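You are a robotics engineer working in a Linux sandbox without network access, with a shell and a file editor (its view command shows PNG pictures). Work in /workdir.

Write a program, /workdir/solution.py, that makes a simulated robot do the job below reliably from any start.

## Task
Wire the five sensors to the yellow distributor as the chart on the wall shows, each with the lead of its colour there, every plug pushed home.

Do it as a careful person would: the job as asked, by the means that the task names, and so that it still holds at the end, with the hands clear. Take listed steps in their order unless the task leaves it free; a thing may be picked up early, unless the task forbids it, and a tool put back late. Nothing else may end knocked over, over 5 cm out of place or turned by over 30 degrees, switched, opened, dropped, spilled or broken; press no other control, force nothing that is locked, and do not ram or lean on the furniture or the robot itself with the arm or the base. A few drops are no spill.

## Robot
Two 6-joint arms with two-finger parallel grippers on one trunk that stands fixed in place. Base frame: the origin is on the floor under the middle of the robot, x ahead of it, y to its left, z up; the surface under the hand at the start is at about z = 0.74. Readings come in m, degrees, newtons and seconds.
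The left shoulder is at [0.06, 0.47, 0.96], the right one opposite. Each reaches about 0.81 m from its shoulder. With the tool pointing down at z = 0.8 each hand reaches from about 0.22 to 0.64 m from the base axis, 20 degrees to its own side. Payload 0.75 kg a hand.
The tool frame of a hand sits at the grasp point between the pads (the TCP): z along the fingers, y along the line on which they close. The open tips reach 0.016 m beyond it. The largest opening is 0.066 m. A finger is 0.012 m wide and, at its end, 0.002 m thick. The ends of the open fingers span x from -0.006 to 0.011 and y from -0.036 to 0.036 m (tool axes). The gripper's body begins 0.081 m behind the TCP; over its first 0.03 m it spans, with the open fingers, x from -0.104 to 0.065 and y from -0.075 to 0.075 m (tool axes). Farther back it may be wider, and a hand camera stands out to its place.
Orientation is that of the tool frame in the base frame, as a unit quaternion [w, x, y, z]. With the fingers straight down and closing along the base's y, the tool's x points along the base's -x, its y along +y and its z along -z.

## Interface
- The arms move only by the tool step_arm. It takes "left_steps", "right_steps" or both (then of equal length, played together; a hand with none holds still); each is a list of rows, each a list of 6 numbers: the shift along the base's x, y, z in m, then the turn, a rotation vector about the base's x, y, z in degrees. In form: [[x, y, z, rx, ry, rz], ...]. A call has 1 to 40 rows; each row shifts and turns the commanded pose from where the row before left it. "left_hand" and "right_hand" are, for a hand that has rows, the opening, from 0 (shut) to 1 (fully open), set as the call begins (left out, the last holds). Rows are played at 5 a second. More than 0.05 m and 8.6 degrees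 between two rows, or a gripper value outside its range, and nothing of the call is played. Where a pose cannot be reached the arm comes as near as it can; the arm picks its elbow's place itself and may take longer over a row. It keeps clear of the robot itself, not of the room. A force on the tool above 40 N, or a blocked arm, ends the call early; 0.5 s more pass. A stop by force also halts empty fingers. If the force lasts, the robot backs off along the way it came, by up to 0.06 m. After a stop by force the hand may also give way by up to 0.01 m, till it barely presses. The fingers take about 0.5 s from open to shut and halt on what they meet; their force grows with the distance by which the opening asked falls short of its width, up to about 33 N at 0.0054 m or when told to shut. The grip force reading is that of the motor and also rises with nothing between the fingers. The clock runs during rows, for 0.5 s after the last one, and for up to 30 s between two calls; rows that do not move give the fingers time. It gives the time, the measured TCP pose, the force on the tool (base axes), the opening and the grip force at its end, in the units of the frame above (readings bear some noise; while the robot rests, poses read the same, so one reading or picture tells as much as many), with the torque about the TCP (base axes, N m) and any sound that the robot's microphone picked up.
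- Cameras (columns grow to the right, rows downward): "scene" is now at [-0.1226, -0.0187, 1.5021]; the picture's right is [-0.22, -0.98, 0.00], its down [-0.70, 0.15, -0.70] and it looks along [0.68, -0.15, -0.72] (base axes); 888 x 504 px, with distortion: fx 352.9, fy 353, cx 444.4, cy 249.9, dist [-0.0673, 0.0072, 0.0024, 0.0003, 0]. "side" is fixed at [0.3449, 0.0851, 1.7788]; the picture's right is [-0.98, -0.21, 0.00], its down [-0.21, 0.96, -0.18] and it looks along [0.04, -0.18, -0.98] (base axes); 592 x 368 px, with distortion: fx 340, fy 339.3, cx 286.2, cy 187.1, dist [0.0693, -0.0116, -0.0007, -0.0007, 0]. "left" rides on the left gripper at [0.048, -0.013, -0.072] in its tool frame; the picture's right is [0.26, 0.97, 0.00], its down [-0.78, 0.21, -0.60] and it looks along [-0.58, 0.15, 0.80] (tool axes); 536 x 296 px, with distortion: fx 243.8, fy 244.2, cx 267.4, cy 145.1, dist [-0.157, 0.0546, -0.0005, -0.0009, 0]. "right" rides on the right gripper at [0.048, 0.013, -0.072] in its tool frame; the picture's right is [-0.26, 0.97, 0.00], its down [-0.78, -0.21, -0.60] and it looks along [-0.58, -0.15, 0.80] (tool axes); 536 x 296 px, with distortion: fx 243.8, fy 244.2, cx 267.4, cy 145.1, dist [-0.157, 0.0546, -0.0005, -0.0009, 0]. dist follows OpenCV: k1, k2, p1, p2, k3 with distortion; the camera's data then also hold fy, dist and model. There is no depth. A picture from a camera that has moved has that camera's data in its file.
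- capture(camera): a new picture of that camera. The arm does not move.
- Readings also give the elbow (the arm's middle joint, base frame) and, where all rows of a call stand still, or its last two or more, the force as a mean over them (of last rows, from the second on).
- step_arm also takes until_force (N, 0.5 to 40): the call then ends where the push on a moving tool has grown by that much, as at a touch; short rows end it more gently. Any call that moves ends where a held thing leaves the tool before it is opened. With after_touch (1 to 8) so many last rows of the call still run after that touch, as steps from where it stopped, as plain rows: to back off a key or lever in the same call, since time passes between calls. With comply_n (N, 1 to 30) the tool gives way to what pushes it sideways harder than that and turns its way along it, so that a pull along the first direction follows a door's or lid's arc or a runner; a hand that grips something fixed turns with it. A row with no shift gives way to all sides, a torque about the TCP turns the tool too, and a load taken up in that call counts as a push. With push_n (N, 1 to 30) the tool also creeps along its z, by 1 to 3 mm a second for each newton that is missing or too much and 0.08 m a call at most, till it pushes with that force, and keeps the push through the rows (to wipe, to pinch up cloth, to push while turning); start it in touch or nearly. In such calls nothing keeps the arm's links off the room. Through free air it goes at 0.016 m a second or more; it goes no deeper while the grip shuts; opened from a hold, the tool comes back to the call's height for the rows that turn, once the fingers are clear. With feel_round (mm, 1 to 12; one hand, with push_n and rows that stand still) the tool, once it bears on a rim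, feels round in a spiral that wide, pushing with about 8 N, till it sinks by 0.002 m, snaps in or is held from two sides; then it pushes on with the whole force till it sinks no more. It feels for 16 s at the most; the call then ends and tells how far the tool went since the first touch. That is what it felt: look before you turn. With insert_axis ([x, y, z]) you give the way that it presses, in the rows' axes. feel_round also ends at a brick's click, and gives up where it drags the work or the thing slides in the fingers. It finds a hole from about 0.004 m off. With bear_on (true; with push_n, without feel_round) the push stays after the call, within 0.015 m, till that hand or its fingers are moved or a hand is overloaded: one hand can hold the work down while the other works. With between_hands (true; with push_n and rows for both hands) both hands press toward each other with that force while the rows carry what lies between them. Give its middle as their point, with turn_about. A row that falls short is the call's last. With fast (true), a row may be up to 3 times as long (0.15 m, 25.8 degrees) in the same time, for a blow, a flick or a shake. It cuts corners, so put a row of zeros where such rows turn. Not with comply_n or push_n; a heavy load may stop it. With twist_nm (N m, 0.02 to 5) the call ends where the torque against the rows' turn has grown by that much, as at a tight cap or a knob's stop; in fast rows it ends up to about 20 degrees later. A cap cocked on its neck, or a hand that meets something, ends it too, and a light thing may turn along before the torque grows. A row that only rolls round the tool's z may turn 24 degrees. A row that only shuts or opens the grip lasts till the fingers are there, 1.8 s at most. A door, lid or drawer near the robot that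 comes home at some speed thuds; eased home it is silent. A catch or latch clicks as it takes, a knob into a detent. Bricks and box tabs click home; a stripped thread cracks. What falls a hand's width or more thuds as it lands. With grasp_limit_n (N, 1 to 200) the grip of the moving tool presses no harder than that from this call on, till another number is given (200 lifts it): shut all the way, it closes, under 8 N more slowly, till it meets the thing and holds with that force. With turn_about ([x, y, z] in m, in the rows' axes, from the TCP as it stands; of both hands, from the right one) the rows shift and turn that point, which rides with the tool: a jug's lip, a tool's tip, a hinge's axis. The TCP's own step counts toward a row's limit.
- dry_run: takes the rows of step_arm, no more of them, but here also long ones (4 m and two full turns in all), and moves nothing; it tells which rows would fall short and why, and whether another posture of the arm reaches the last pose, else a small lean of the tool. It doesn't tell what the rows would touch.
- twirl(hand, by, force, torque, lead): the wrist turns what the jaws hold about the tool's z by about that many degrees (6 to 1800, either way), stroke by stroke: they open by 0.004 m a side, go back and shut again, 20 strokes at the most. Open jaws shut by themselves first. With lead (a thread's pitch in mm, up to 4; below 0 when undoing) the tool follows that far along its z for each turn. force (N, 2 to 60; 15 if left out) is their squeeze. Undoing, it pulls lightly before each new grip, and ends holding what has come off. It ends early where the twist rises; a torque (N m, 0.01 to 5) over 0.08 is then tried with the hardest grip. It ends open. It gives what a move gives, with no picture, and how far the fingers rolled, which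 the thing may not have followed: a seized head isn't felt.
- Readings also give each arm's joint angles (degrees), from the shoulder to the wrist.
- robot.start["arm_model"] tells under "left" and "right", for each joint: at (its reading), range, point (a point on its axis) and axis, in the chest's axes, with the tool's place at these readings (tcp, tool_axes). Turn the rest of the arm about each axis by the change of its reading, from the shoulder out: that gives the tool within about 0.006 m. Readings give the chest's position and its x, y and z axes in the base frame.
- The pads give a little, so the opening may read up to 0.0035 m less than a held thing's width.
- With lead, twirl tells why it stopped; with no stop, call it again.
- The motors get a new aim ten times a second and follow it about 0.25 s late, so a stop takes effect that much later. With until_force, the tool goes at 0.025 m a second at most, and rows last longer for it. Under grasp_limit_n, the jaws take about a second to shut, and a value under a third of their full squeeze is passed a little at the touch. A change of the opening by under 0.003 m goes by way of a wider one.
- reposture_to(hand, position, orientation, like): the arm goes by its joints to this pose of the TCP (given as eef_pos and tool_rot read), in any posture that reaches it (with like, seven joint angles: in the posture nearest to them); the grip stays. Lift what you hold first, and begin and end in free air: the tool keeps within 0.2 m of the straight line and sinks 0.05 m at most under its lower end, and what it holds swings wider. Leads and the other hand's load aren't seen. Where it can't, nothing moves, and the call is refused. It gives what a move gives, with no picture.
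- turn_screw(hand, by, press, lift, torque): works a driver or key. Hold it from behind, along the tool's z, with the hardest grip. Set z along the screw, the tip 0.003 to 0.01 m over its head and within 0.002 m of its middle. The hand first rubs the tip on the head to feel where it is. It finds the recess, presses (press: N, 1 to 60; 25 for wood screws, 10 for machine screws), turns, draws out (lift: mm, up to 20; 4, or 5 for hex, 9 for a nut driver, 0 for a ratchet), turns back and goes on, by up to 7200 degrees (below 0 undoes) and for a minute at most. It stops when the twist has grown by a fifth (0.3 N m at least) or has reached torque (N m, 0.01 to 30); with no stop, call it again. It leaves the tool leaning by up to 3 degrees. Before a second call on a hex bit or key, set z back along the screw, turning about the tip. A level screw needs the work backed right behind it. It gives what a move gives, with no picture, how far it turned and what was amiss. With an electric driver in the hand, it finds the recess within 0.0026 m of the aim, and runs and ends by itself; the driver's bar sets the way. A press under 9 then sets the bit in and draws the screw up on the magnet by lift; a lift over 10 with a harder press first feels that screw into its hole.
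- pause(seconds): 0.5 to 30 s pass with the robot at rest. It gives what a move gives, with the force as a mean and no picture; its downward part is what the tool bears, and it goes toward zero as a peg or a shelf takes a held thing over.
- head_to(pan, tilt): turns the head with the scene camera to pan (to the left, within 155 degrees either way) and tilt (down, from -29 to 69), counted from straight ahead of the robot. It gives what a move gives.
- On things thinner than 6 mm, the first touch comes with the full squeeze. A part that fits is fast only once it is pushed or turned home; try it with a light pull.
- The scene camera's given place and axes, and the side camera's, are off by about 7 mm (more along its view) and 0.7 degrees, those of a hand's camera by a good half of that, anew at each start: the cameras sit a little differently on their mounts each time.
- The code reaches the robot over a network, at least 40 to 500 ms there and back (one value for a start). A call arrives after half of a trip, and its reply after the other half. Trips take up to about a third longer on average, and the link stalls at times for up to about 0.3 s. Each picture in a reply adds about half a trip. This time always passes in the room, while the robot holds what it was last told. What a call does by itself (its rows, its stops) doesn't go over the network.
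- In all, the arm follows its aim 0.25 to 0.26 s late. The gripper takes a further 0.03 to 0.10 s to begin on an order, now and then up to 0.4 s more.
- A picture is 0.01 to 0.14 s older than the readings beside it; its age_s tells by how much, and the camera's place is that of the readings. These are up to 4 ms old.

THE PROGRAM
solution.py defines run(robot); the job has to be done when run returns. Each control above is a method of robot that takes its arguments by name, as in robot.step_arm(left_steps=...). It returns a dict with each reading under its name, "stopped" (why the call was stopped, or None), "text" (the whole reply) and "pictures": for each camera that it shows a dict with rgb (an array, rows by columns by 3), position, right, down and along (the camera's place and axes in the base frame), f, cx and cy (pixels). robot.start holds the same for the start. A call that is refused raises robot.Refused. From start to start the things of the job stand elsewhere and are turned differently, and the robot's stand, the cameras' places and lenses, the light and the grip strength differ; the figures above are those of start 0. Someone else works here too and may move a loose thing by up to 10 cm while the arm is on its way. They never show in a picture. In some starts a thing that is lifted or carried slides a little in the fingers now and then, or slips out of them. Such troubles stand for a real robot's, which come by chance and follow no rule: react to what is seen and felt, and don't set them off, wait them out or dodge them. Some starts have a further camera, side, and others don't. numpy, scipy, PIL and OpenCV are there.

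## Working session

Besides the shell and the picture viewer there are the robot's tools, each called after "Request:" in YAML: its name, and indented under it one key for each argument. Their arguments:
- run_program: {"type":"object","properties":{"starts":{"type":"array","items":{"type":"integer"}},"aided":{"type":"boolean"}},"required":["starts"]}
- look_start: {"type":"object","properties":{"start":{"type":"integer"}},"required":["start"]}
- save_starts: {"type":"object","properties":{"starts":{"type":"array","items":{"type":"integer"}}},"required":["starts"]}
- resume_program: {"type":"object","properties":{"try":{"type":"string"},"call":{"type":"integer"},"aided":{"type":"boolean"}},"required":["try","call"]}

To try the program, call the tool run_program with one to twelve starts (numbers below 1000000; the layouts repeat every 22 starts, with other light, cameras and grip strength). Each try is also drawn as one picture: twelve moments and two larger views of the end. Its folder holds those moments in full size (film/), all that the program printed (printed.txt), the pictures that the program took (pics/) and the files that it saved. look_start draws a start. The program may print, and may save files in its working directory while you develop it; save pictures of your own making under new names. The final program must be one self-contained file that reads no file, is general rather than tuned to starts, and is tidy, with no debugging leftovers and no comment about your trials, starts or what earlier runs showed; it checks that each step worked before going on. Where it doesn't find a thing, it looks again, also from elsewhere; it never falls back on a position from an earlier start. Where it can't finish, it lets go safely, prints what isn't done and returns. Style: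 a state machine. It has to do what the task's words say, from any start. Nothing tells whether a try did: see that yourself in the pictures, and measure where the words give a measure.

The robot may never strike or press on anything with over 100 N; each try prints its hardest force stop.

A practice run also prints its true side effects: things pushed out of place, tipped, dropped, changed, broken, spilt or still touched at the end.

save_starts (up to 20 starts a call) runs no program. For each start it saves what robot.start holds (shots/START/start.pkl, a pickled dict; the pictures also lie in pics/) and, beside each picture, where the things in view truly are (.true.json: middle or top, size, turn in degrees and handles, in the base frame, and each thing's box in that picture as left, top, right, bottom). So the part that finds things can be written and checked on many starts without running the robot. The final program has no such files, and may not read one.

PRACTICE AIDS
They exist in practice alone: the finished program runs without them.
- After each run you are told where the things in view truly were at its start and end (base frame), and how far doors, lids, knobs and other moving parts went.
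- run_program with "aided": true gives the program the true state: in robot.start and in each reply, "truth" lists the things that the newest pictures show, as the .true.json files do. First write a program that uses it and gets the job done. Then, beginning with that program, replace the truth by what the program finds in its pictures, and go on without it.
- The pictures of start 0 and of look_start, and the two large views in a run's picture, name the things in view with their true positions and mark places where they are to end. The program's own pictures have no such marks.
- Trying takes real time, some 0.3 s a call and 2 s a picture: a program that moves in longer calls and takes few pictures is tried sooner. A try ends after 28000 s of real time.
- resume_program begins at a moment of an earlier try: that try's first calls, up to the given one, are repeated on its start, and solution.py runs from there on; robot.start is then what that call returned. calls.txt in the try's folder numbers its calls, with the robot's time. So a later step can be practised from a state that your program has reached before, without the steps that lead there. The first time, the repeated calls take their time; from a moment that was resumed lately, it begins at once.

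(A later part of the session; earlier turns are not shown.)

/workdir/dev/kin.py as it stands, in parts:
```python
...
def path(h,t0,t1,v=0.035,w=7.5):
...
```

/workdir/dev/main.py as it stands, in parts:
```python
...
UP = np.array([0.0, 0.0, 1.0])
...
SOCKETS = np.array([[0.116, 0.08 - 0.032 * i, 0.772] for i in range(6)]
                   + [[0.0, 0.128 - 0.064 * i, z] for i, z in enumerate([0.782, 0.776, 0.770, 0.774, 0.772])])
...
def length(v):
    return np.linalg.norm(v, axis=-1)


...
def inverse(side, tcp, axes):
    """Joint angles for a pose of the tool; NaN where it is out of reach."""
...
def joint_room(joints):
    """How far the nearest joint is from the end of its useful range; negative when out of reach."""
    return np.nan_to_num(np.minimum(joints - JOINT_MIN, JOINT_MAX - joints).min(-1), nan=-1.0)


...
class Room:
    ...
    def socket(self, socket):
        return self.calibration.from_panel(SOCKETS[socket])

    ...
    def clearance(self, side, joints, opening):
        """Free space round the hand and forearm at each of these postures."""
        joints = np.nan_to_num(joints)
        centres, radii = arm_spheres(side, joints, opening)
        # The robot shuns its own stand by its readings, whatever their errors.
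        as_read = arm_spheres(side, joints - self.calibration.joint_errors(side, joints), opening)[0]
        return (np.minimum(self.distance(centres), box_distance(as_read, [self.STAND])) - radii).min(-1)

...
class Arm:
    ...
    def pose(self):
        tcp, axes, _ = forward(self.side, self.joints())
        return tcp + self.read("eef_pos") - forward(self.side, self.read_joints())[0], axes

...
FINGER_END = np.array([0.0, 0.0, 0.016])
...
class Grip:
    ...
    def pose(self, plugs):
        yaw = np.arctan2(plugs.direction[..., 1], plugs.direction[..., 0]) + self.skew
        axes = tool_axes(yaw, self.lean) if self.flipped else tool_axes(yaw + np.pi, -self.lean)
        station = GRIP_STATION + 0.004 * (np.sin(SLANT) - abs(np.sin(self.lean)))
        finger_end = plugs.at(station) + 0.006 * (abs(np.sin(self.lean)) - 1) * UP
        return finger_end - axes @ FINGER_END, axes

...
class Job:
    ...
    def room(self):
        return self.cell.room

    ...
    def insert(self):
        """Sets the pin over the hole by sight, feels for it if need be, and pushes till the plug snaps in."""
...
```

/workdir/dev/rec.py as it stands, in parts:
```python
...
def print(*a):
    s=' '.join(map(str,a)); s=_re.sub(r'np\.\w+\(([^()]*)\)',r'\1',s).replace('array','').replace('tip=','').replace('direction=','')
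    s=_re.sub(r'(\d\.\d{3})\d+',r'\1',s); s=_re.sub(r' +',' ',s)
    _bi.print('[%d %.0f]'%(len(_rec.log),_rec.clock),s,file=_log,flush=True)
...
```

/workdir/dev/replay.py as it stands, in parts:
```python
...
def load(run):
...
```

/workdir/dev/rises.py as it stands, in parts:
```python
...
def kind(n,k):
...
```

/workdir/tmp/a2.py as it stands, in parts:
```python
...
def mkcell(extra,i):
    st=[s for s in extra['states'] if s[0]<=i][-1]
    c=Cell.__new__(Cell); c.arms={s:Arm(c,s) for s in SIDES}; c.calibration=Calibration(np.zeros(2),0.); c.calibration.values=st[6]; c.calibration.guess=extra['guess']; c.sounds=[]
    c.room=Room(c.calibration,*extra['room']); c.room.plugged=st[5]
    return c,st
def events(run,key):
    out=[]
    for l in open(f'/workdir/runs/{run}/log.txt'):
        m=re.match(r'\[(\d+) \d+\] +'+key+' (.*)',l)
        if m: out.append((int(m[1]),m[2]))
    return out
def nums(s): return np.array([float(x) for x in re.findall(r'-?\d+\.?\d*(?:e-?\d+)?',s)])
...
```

```bash
cd /workdir; export OMP_NUM_THREADS=1; cat > tmp/p2.py <<'E'
import sys; sys.path.insert(0,'/workdir/tmp'); sys.path.insert(0,'/workdir/dev')
from a2 import *
from rises import kind
for a in sys.argv[1:]:
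    s,i0=a.split('/'); i0=int(i0); run=s if '_' in s else '016_start'+s
    log,extra=pickle.load(open(f'/workdir/runs/{run}/log.pkl','rb')); S=extra['states']; c,_=mkcell(extra,1e9)
    j=[q for q in range(len(S)) if S[q][0]==i0 and S[q][1]=='insert'][0]; st=S[j]; print(a,st[2:5],[e[1][-50:] for e in events(run,'hover') if e[0]>i0][0])
    for i in range(i0,S[j+1][0]):
        n,k,r=log[i]; kd=kind(n,k)
        if kd in('touch','feel8','feel18','push'):
            side='left' if 'left_steps' in k else 'right'; c.readings=r; tcp,ax=c.arms[side].pose()
            ps=[x for x in r.get('truth') or [] if x['name']==st[2]+' plug' and length(np.array(x['centre'])-c.room.socket(st[3])-0.015*UP)<0.02]
            print('  ',i+1,kd,[(round((p['centre'][2]-SOCKETS[st[3],2])*1e3),p.get('tilt'),p.get('yaw')) for p in ps],(tcp-c.room.socket(st[3]))*1e3,'tilt %.0f'%np.degrees(np.arccos(-ax[2,2])),r[side+'_contact_force'],r.get('heard'),[l[-95:] for l in r['text'].split('\n') if 'felt' in l or 'went' in l][:1])
E
python tmp/p2.py 11/103 11/410 9/168 9/624 16/289 5/229 | cut -c1-230
```

```text
11/103 ('black', 5, 10) .85 -0.423 40.465] [ 0.775 -0.028 0.631] 1.743 0.0
   114 touch [(25, 2, -89.0)] [-15.27   1.41  45.56] tilt 52 [-0.2, 1.7, -0.3] None []
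   115 feel8 [(16, 2, -91.0)] [-14.48   0.98  33.74] tilt 53 [-5.2, -8.7, 11.3] None ['the right tool went since the first touch: [0.0, -0.0005, -0.0089]']
   116 feel18 [(16, 1, -94.0)] [-14.86   0.07  31.2 ] tilt 53 [1.7, -0.3, 8.3] None ['the right tool went since the first touch: [-0.0007, -0.0007, -0.0027]']
   129 touch [(23, 4, -91.0)] [-16.12   0.99  41.77] tilt 37 [1.2, 1.6, 0.8] None []
   130 feel8 [(18, 6, -90.0)] [-11.41   3.54  35.83] tilt 38 [-0.9, -1.4, 0.2] None ['the right tool went since the first touch: [0.0038, 0.0017, -0.0056]']
   131 feel18 [(16, 5, -96.0)] [-10.53   2.64  31.84] tilt 39 [-1.3, -5.4, 8.9] None ['the right tool went since the first touch: [-0.0005, -0.0003, -0.0036]']
   142 touch [(22, 10, -90.0)] [-14.46   0.92  37.66] tilt 37 [-0.4, 0.5, 1.0] None []
   143 feel8 [(16, 5, -90.0)] [-12.07   2.74  30.9 ] tilt 38 [-1.5, -2.8, 1.3] None ['the right tool went since the first touch: [0.0016, 0.001, -0.0067]']
   144 feel18 [(13, 3, -91.0)] [-12.16   2.32  27.63] tilt 40 [-1.1, -2.2, 0.5] snap ['the right tool went since the first touch: [-0.001, -0.0007, -0.003]']
11/410 ('orange', 8, None) .321 1.663 29.546] [0.763 0.012 0.646] 1.786 -10.0
   419 touch [(21, 2, -100.0)] [-9.8   0.57 32.6 ] tilt 53 [-0.3, -1.8, 0.5] None []
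   420 feel8 [(16, 1, -100.0)] [-8.95 -0.09 26.69] tilt 54 [-5.1, 18.9, 18.4] None ['the left tool went since the first touch: [0.0005, -0.0005, -0.0051]']
   421 feel18 [(15, 2, -100.0)] [-8.71 -0.5  26.22] tilt 55 [-1.7, 4.2, 13.1] None ['the left tool went since the first touch: [0.0003, -0.0002, -0.0005]']
   432 touch [(22, 6, -101.0)] [-9.54 -0.53 33.22] tilt 52 [-0.6, -0.6, 1.4] None []
   433 feel8 [(18, 7, -102.0)] [-12.5    2.15  28.49] tilt 55 [0.4, -1.5, 1.3] None ['the left tool went since the first touch: [-0.0036, 0.0042, -0.0051]']
   434 feel18 [(16, 4, -104.0)] [-10.31   3.02  26.08] tilt 58 [2.5, -8.9, 8.9] None ['the left tool went since the first touch: [0.0022, 0.0011, -0.0022]']
   445 touch [(23, 1, -103.0)] [-4.71 -1.57 35.3 ] tilt 39 [0.4, -3.4, 0.8] None []
   446 feel8 [(18, 5, -99.0)] [-5.18  0.57 29.39] tilt 42 [0.9, -3.2, 1.4] None ['the left tool went since the first touch: [-0.0018, 0.0046, -0.006]']
   447 feel18 [(14, 6, -100.0)] [-5.42  1.54 24.82] tilt 44 [-0.9, -2.3, 1.4] snap ['the left tool went since the first touch: [-0.0005, 0.0009, -0.0045]']
9/168 ('orange', 8, None) 46 -0.139 27.82 ] [0.801 0.01 0.599] 1.594 -29.999
   180 touch [(22, 1, -120.0)] [-7.22  1.55 33.48] tilt 53 [0.5, 0.7, 0.5] None []
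   181 feel8 [(17, 1, -120.0)] [-6.48  5.   27.74] tilt 55 [-0.1, 0.7, 1.4] None ['the left tool went since the first touch: [0.0002, 0.0048, -0.0059]']
   182 feel18 [(16, 4, -121.0)] [-5.7   4.18 24.96] tilt 58 [-5.0, 8.4, 13.8] None ['the left tool went since the first touch: [0.0004, -0.0005, -0.0024]']
   196 touch [(26, 2, -122.0)] [-10.1    6.07  39.75] tilt 38 [1.1, -2.8, -0.6] None []
   197 feel8 [(13, 2, -120.0)] [-6.81  4.38 26.05] tilt 40 [-1.3, 0.5, 1.7] snap ['the left tool went since the first touch: [0.0017, 0.0011, -0.0086]']
9/624 ('yellow', 2, 6) 5.277 -0.168 26.462] [0.786 0.006 0.618] 1.767 0.0
   632 touch [(22, 2, 134.0)] [-3.43  0.06 36.31] tilt 51 [-3.0, -3.7, 1.1] None []
   633 feel8 [(17, 5, 137.0)] [-8.33 -2.42 30.89] tilt 54 [11.5, 10.4, 7.7] None ['the right tool went since the first touch: [-0.0053, -0.0029, -0.0055]']
   634 feel18 [(15, 3, 137.0)] [-8.31 -0.6  29.07] tilt 53 [-1.4, -1.5, 0.5] None ['the right tool went since the first touch: [0.0001, 0.0015, -0.0017]']
   641 touch [(21, 1, 137.0)] [-6.69  0.32 35.86] tilt 47 [-2.1, -3.8, -0.3] None []
   642 feel8 [(15, 2, 136.0)] [-7.19  0.99 29.36] tilt 47 [-8.1, -10.9, 14.4] None ['the right tool went since the first touch: [-0.0006, 0.0002, -0.0052]']
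   643 feel18 [(15, 2, 136.0)] [-7.06  1.21 29.5 ] tilt 47 [-5.4, -6.8, 10.2] None ['the right tool went since the first touch: [0.0001, 0.0002, 0.0001]']
   656 touch [(23, 2, 142.0)] [-1.53  0.1  38.25] tilt 37 [-1.8, -1.6, 1.2] None []
   657 feel8 [(22, 5, 143.0)] [ 1.23  1.97 37.44] tilt 38 [-0.4, -0.1, 9.5] None ['the right tool went since the first touch: [0.0009, -0.0003, -0.0008]']
16/289 ('blue', 0, 7) 16 0.713 24.895] [ 0.755 -0.023 0.655] 1.514 -85.0
   299 touch [(20, 1, -174.0)] [-1.06  2.2  30.76] tilt 47 [0.0, -0.1, -1.3] None []
   300 feel18 [(16, 1, -175.0)] [-0.8   1.66 26.35] tilt 49 [2.3, -6.4, 9.7] None ['the left tool went since the first touch: [0.0002, 0.0001, -0.0047]']
   312 touch [(21, 4, -173.0)] [-1.34  2.57 32.54] tilt 38 [1.1, -1.4, -1.5] None []
   313 feel8 [(14, 4, -174.0)] [-0.77  2.09 25.44] tilt 39 [2.0, -1.2, 1.5] snap ['the left tool went since the first touch: [0.0, -0.0004, -0.0057]']
   314 feel18 [(13, 1, -174.0)] [-1.05  0.83 24.01] tilt 40 [-3.8, 2.6, 9.3] None ['the left tool went since the first touch: [0.0002, -0.0016, -0.0015]']
5/229 ('orange', 8, None) .933 -0.593 30.201] [ 0.756 -0. 0.654] 1.797 -20.0
   239 touch [(23, 0, -111.0)] [-7.57  3.51 35.85] tilt 47 [0.2, -3.5, 1.3] None []
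   240 feel8 [(14, 2, -110.0)] [-7.27  3.12 27.16] tilt 48 [-1.6, 4.2, 1.5] snap ['the left tool went since the first touch: [0.0001, -0.0002, -0.0082]']
   241 feel18 [(16, 4, -115.0)] [-5.59  4.85 27.82] tilt 51 [0.7, -12.4, 8.4] None ['the left tool went since the first touch: [0.0016, 0.0017, 0.0007]']
```

```bash
cd /workdir; export OMP_NUM_THREADS=1; python - <<'E'
import sys; sys.path.insert(0,'/workdir/tmp'); sys.path.insert(0,'/workdir/dev')
from a2 import *
rows=[]
for run in sorted(glob.glob('/workdir/runs/016_*')):
    run=run.split('/')[-1]; log,extra=pickle.load(open(f'/workdir/runs/{run}/log.pkl','rb')); S=extra['states']
    rs=events(run,'reseated'); tk=events(run,'take')
    for p,a,b in zip(S,S[1:],S[2:]):
        if a[1]!='reseat': continue
        e=[x for x in rs if a[0]<x[0]<=b[0]]
        if not e: rows.append((999,run[9:],a[0],p[1],'none',b[1])); continue
        v=nums(e[0][1]); t=[x for x in tk if x[0]<=a[0]][-1]; lean=nums(t[1])[0]
        r=log[e[0][0]-2][2]; side='left' if 'left_steps' in log[e[0][0]-2][1] else 'right'; c,_=mkcell(extra,a[0]); c.readings=r; tcp,ax=c.arms[side].pose()
        ps=sorted([x for x in r.get('truth') or [] if x['name']==a[2]+' plug'],key=lambda x:length(np.array(x['centre'])-tcp))
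        rows.append((round(np.degrees(np.arctan2(v[3],v[5]))),run[9:],a[0],p[1],'lean%d'%lean,'out %.0f sc %.2f'%(v[7]*1e3,v[6]),'truth',ps and (ps[0]['centre'][2],ps[0].get('tilt')),'fz %.0f'%(((tcp+ax@FINGER_END)[2]-0.74)*1e3),'hl %.0f'%np.degrees(np.arccos(-ax[2,2])),len(e),b[1]))
rows.sort(key=lambda r:r[0])
print([r[0] for r in rows])
for r in rows[::9][:7]: print(*r)
print()
for r in rows:
    if r[-1]!='carry' or r[-2]==2: print(*r)
E
```

```text
[16, 16, 20, 35, 37, 42, 43, 44, 45, 45, 46, 47, 47, 47, 47, 48, 48, 48, 49, 50, 50, 51, 51, 51, 52, 52, 52, 53, 54, 54, 54, 55, 55, 55, 55, 55, 56, 56, 56, 57, 57, 57, 57, 57, 57, 58, 58, 58, 58, 58, 58, 59, 59, 59, 59, 59, 59, 59, 60, 60, 60, 60, 60, 60, 60, 60, 60, 60, 60, 60, 61, 61, 61, 61, 61, 61, 61, 61, 61, 62, 62, 63, 63, 63, 63, 63, 63, 63, 63, 64, 64, 64, 66, 66, 66, 67, 67, 67, 67, 68, 70, 72, 75, 75, 77, 999]
16 11 600 take lean5 out 10 sc 1.10 truth (0.756, 118) fz 9 hl 42 2 carry
45 2 437 insert lean25 out 33 sc 1.51 truth (0.747, 90) fz 2 hl 42 1 carry
49 16 683 insert lean5 out 24 sc 1.46 truth (0.746, 90) fz 2 hl 42 1 carry
53 11 481 take lean5 out 21 sc 1.47 truth (0.756, 97) fz 2 hl 41 1 carry
56 10 228 take lean25 out 24 sc 1.32 truth (0.748, 102) fz 3 hl 43 2 carry
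58 15 600 take lean25 out 27 sc 1.39 truth (0.749, 103) fz 1 hl 43 2 carry
59 4 132 take lean5 out 23 sc 1.29 truth (0.749, 106) fz 2 hl 43 2 carry

16 11 600 take lean5 out 10 sc 1.10 truth (0.756, 118) fz 9 hl 42 2 carry
16 4 269 take lean5 out 2 sc 0.99 truth (0.77, 119) fz 18 hl 42 1 recover
20 9 690 insert lean42 out 16 sc 1.58 truth (0.759, 63) fz 7 hl 42 2 find
44 13 289 insert lean5 out 15 sc 1.33 truth (0.746, 90) fz 5 hl 42 2 find
47 15 117 insert lean25 out 34 sc 1.24 truth (0.746, 89) fz 1 hl 43 2 carry
47 9 263 insert lean5 out 16 sc 1.38 truth (0.747, 91) fz 1 hl 43 2 find
55 10 402 take lean25 out 24 sc 1.22 truth (0.748, 101) fz 2 hl 42 2 carry
55 4 298 take lean25 out 23 sc 1.32 truth (0.748, 100) fz 2 hl 43 1 recover
56 10 228 take lean25 out 24 sc 1.32 truth (0.748, 102) fz 3 hl 43 2 carry
56 15 650 insert lean5 out 21 sc 1.26 truth (0.748, 100) fz 1 hl 42 2 carry
56 2 95 take lean25 out 25 sc 1.03 truth (0.75, 100) fz 2 hl 42 2 carry
57 14 111 take lean25 out 27 sc 1.44 truth (0.749, 102) fz 2 hl 42 2 carry
57 15 89 take lean25 out 23 sc 1.08 truth (0.749, 102) fz 1 hl 42 2 carry
57 2 206 take lean25 out 24 sc 1.50 truth (0.748, 99) fz 2 hl 42 2 carry
57 2 388 take lean25 out 25 sc 1.19 truth (0.748, 99) fz 2 hl 42 2 carry
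57 4 341 take lean25 out 26 sc 1.28 truth (0.749, 103) fz 2 hl 42 2 find
57 9 380 take lean25 out 24 sc 1.10 truth (0.749, 101) fz 9 hl 42 1 recover
58 15 600 take lean25 out 27 sc 1.39 truth (0.749, 103) fz 1 hl 43 2 carry
58 16 154 take lean5 out 23 sc 1.40 truth (0.757, 106) fz 3 hl 43 2 carry
58 16 585 insert lean25 out 24 sc 1.08 truth (0.75, 102) fz 8 hl 43 2 carry
58 4 364 take lean25 out 26 sc 1.43 truth (0.749, 103) fz 2 hl 43 2 carry
58 5 269 insert lean5 out 25 sc 1.25 truth (0.767, 103) fz 13 hl 42 1 recover
58 6 434 take lean25 out 29 sc 1.39 truth (0.748, 100) fz 6 hl 42 1 recover
59 11 195 take lean5 out 20 sc 1.57 truth (0.752, 102) fz 3 hl 42 2 carry
59 11 941 take lean25 out 25 sc 1.45 truth (0.75, 102) fz 3 hl 43 2 carry
59 16 570 take lean25 out 23 sc 1.11 truth (0.752, 107) fz 7 hl 42 2 carry
59 4 132 take lean5 out 23 sc 1.29 truth (0.749, 106) fz 2 hl 43 2 carry
59 5 489 take lean5 out 25 sc 1.24 truth (0.749, 104) fz 0 hl 42 2 carry
59 8 348 take lean5 out 23 sc 1.35 truth (0.75, 105) fz 1 hl 42 2 carry
59 9 440 insert lean5 out 29 sc 1.21 truth (0.75, 101) fz 1 hl 43 2 carry
60 10 125 take lean5 out 23 sc 1.29 truth (0.751, 105) fz 2 hl 43 2 find
60 10 268 take lean5 out 25 sc 1.35 truth (0.749, 104) fz 1 hl 42 2 carry
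60 13 312 take lean5 out 27 sc 1.28 truth (0.75, 104) fz 2 hl 43 2 carry
60 14 329 take lean5 out 25 sc 1.37 truth (0.749, 106) fz 2 hl 43 2 carry
60 14 428 take lean5 out 22 sc 1.41 truth (0.749, 103) fz 2 hl 42 1 recover
60 15 339 take lean5 out 24 sc 1.28 truth (0.757, 102) fz 4 hl 42 2 find
60 15 638 take lean5 out 23 sc 1.19 truth (0.749, 105) fz 1 hl 42 2 carry
60 16 331 take lean25 out 24 sc 1.31 truth (0.751, 108) fz 5 hl 42 2 carry
60 4 589 take lean5 out 24 sc 1.44 truth (0.749, 105) fz 2 hl 42 2 carry
60 5 154 take lean25 out 26 sc 1.41 truth (0.748, 101) fz 2 hl 42 2 carry
60 5 197 take lean25 out 26 sc 1.32 truth (0.758, 107) fz 11 hl 43 1 recover
60 9 503 take lean5 out 24 sc 1.37 truth (0.75, 105) fz 1 hl 42 2 carry
61 10 651 take lean5 out 27 sc 1.16 truth (0.756, 102) fz 2 hl 42 2 carry
61 14 60 take lean25 out 23 sc 0.94 truth (0.756, 108) fz 12 hl 42 1 recover
61 14 243 take lean5 out 26 sc 1.32 truth (0.75, 106) fz 2 hl 43 2 carry
61 15 185 take lean5 out 25 sc 1.30 truth (0.752, 104) fz 2 hl 42 2 carry
61 16 533 insert lean42 out 18 sc 1.12 truth (0.758, 119) fz 10 hl 42 1 recover
61 2 275 take lean25 out 23 sc 1.37 truth (0.766, 107) fz 20 hl 42 1 recover
61 4 725 take lean5 out 26 sc 1.46 truth (0.751, 105) fz 3 hl 43 2 carry
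61 5 442 take lean5 out 23 sc 1.23 truth (0.749, 105) fz 1 hl 42 2 carry
61 6 118 take lean25 out 27 sc 1.36 truth (0.752, 108) fz 6 hl 43 2 carry
62 11 753 take lean5 out 26 sc 1.25 truth (0.751, 105) fz 3 hl 43 2 carry
62 6 409 take lean5 out 31 sc 1.29 truth (0.75, 105) fz 1 hl 43 2 find
63 13 380 take lean5 out 27 sc 1.29 truth (0.75, 106) fz 2 hl 42 2 carry
63 2 322 take lean5 out 24 sc 1.35 truth (0.752, 110) fz 4 hl 43 2 carry
63 2 363 take lean5 out 23 sc 1.26 truth (0.761, 106) fz 10 hl 42 1 recover
63 2 504 take lean5 out 21 sc 1.47 truth (0.751, 108) fz 2 hl 42 2 carry
63 5 88 take lean5 out 23 sc 1.17 truth (0.753, 110) fz 2 hl 42 2 carry
63 6 301 take lean5 out 25 sc 1.54 truth (0.752, 107) fz 3 hl 43 2 carry
63 8 308 take lean5 out 27 sc 1.51 truth (0.751, 108) fz 4 hl 43 2 carry
63 9 246 take lean5 out 25 sc 1.55 truth (0.751, 108) fz 1 hl 42 2 carry
64 11 263 take lean5 out 23 sc 1.34 truth (0.751, 110) fz 5 hl 42 2 carry
64 8 544 take lean5 out 23 sc 1.31 truth (0.751, 108) fz 5 hl 42 2 carry
64 9 426 take lean5 out 26 sc 1.24 truth (0.751, 108) fz 0 hl 42 2 carry
66 14 181 take lean5 out 27 sc 1.35 truth (0.752, 111) fz 2 hl 42 2 carry
66 6 517 take lean25 out 31 sc 1.25 truth (0.753, 108) fz 6 hl 42 1 recover
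66 8 227 take lean5 out 24 sc 1.24 truth (0.754, 111) fz 4 hl 43 1 recover
67 13 269 take lean5 out 23 sc 1.31 truth (0.753, 114) fz 5 hl 42 2 carry
67 15 363 take lean5 out 24 sc 1.32 truth (0.753, 110) fz 5 hl 42 2 carry
67 4 657 take lean5 out 25 sc 1.31 truth (0.753, 112) fz 3 hl 42 2 carry
67 9 212 take lean5 out 24 sc 1.34 truth (0.753, 114) fz 5 hl 43 2 carry
68 13 477 take lean5 out 24 sc 1.25 truth (0.753, 111) fz 2 hl 42 2 carry
70 9 339 take lean5 out 22 sc 1.11 truth (0.756, 118) fz 12 hl 42 1 recover
72 11 330 take lean5 out 23 sc 1.40 truth (0.762, 118) fz 15 hl 42 2 carry
75 11 92 take lean5 out 26 sc 1.10 truth (0.756, 120) fz 7 hl 42 2 carry
75 16 623 take lean5 out 22 sc 1.36 truth (0.757, 125) fz 10 hl 42 1 recover
77 6 220 take lean5 out 26 sc 1.50 truth (0.758, 124) fz 7 hl 42 2 carry
999 11 461 take none recover
```

```bash
cd /workdir; export OMP_NUM_THREADS=1; python - <<'E'
import sys; sys.path.insert(0,'/workdir/tmp'); sys.path.insert(0,'/workdir/dev')
from a2 import *
import collections
out=collections.defaultdict(list); feas=[]
for run in sorted(glob.glob('/workdir/runs/016_*')):
    run=run.split('/')[-1]; log,extra=pickle.load(open(f'/workdir/runs/{run}/log.pkl','rb')); S=extra['states']
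    rs=events(run,'reseated'); hv=events(run,'hover')
    for p,a,b,d in zip(S,S[1:],S[2:],S[3:]):
        if a[1]=='carry' and b[1]=='insert':
            h=[x for x in hv if b[0]<x[0]<=d[0]]
            if not h: continue
            v=nums(h[0][1]); n=len([x for x in rs if p[0]<x[0]<=a[0]])
            r=log[a[0]-1][2]; t=[x for x in log[:a[0]] if x[0]=='step_arm'][-1]; side='left' if 'left_steps' in t[1] else 'right'; c,_=mkcell(extra,a[0]); c.readings=t[2]; tcp,ax=c.arms[side].pose()
            ps=sorted([x for x in t[2].get('truth') or [] if x['name']==a[2]+' plug'],key=lambda x:length(np.array(x['centre'])-tcp))
            out[p[1],n,a[4] is None].append((round(np.degrees(np.arctan2(v[3],v[5]))),ps[0].get('tilt') if ps else 0,round(np.degrees(np.arccos(-ax[2,2])))))
    for a in S:
        if a[1]=='release':
            t=log[a[0]-1]; side='left' if 'left_steps' in t[1] else 'right'; c,_=mkcell(extra,a[0]); c.readings=t[2]; tcp,ax=c.arms[side].pose()
            L=np.array([0.08,0.11,0.14,0.17,0.2]); J=inverse(side,tcp+0.01*UP-L[:,None]*ax[:,2],ax)
            ok=(joint_room(J)>-0.1)&(c.room.clearance(side,J,0.026)>0.003)
            feas.append((int(np.cumprod(ok).sum()),a[3],side,np.degrees(J[min(np.cumprod(ok).sum(),4)]).round(),c.room.clearance(side,J,0.026).min()))
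for k,v in out.items(): v=np.array(v,float); print(k,len(v),'hover',np.percentile(v[:,0],[10,50,90]),'tilt at grip',np.nanpercentile(v[:,1],[10,50,90]),'lean',np.percentile(v[:,2],[10,50,90]))
print(collections.Counter(f[0] for f in feas))
for f in [f for f in feas if f[0]<4][:14]: print(f)
E
```

```text
('take', 0, True) 46 hover [48.  50.  52.5] tilt at grip [89. 90. 91.] lean [42. 42. 42.]
('take', 0, False) 20 hover [28.6 46.5 49. ] tilt at grip [76.1 88.5 90.1] lean [42. 42. 42.]
('reseat', 2, True) 16 hover [48. 50. 54.] tilt at grip [90.  90.5 95. ] lean [42. 43. 43.]
('reseat', 2, False) 37 hover [46.  49.  54.2] tilt at grip [88.  90.  95.2] lean [42. 42. 43.]
('unplug', 0, True) 7 hover [42.2 46.  50.4] tilt at grip [0.6 2.  6.4] lean [46.  47.  48.4]
('reseat', 1, False) 23 hover [46.4 53.  58.8] tilt at grip [89. 95. 99.] lean [42. 42. 43.]
('reseat', 1, True) 5 hover [43.2 49.  51.8] tilt at grip [85.8 90.  90.6] lean [42.  42.  42.6]
Counter({5: 128, 4: 2, 3: 1})
(3, 10, 'right', array([ 54.,  57.,  44., -32., 126., 141.]), np.float64(0.037838392539985666))
```

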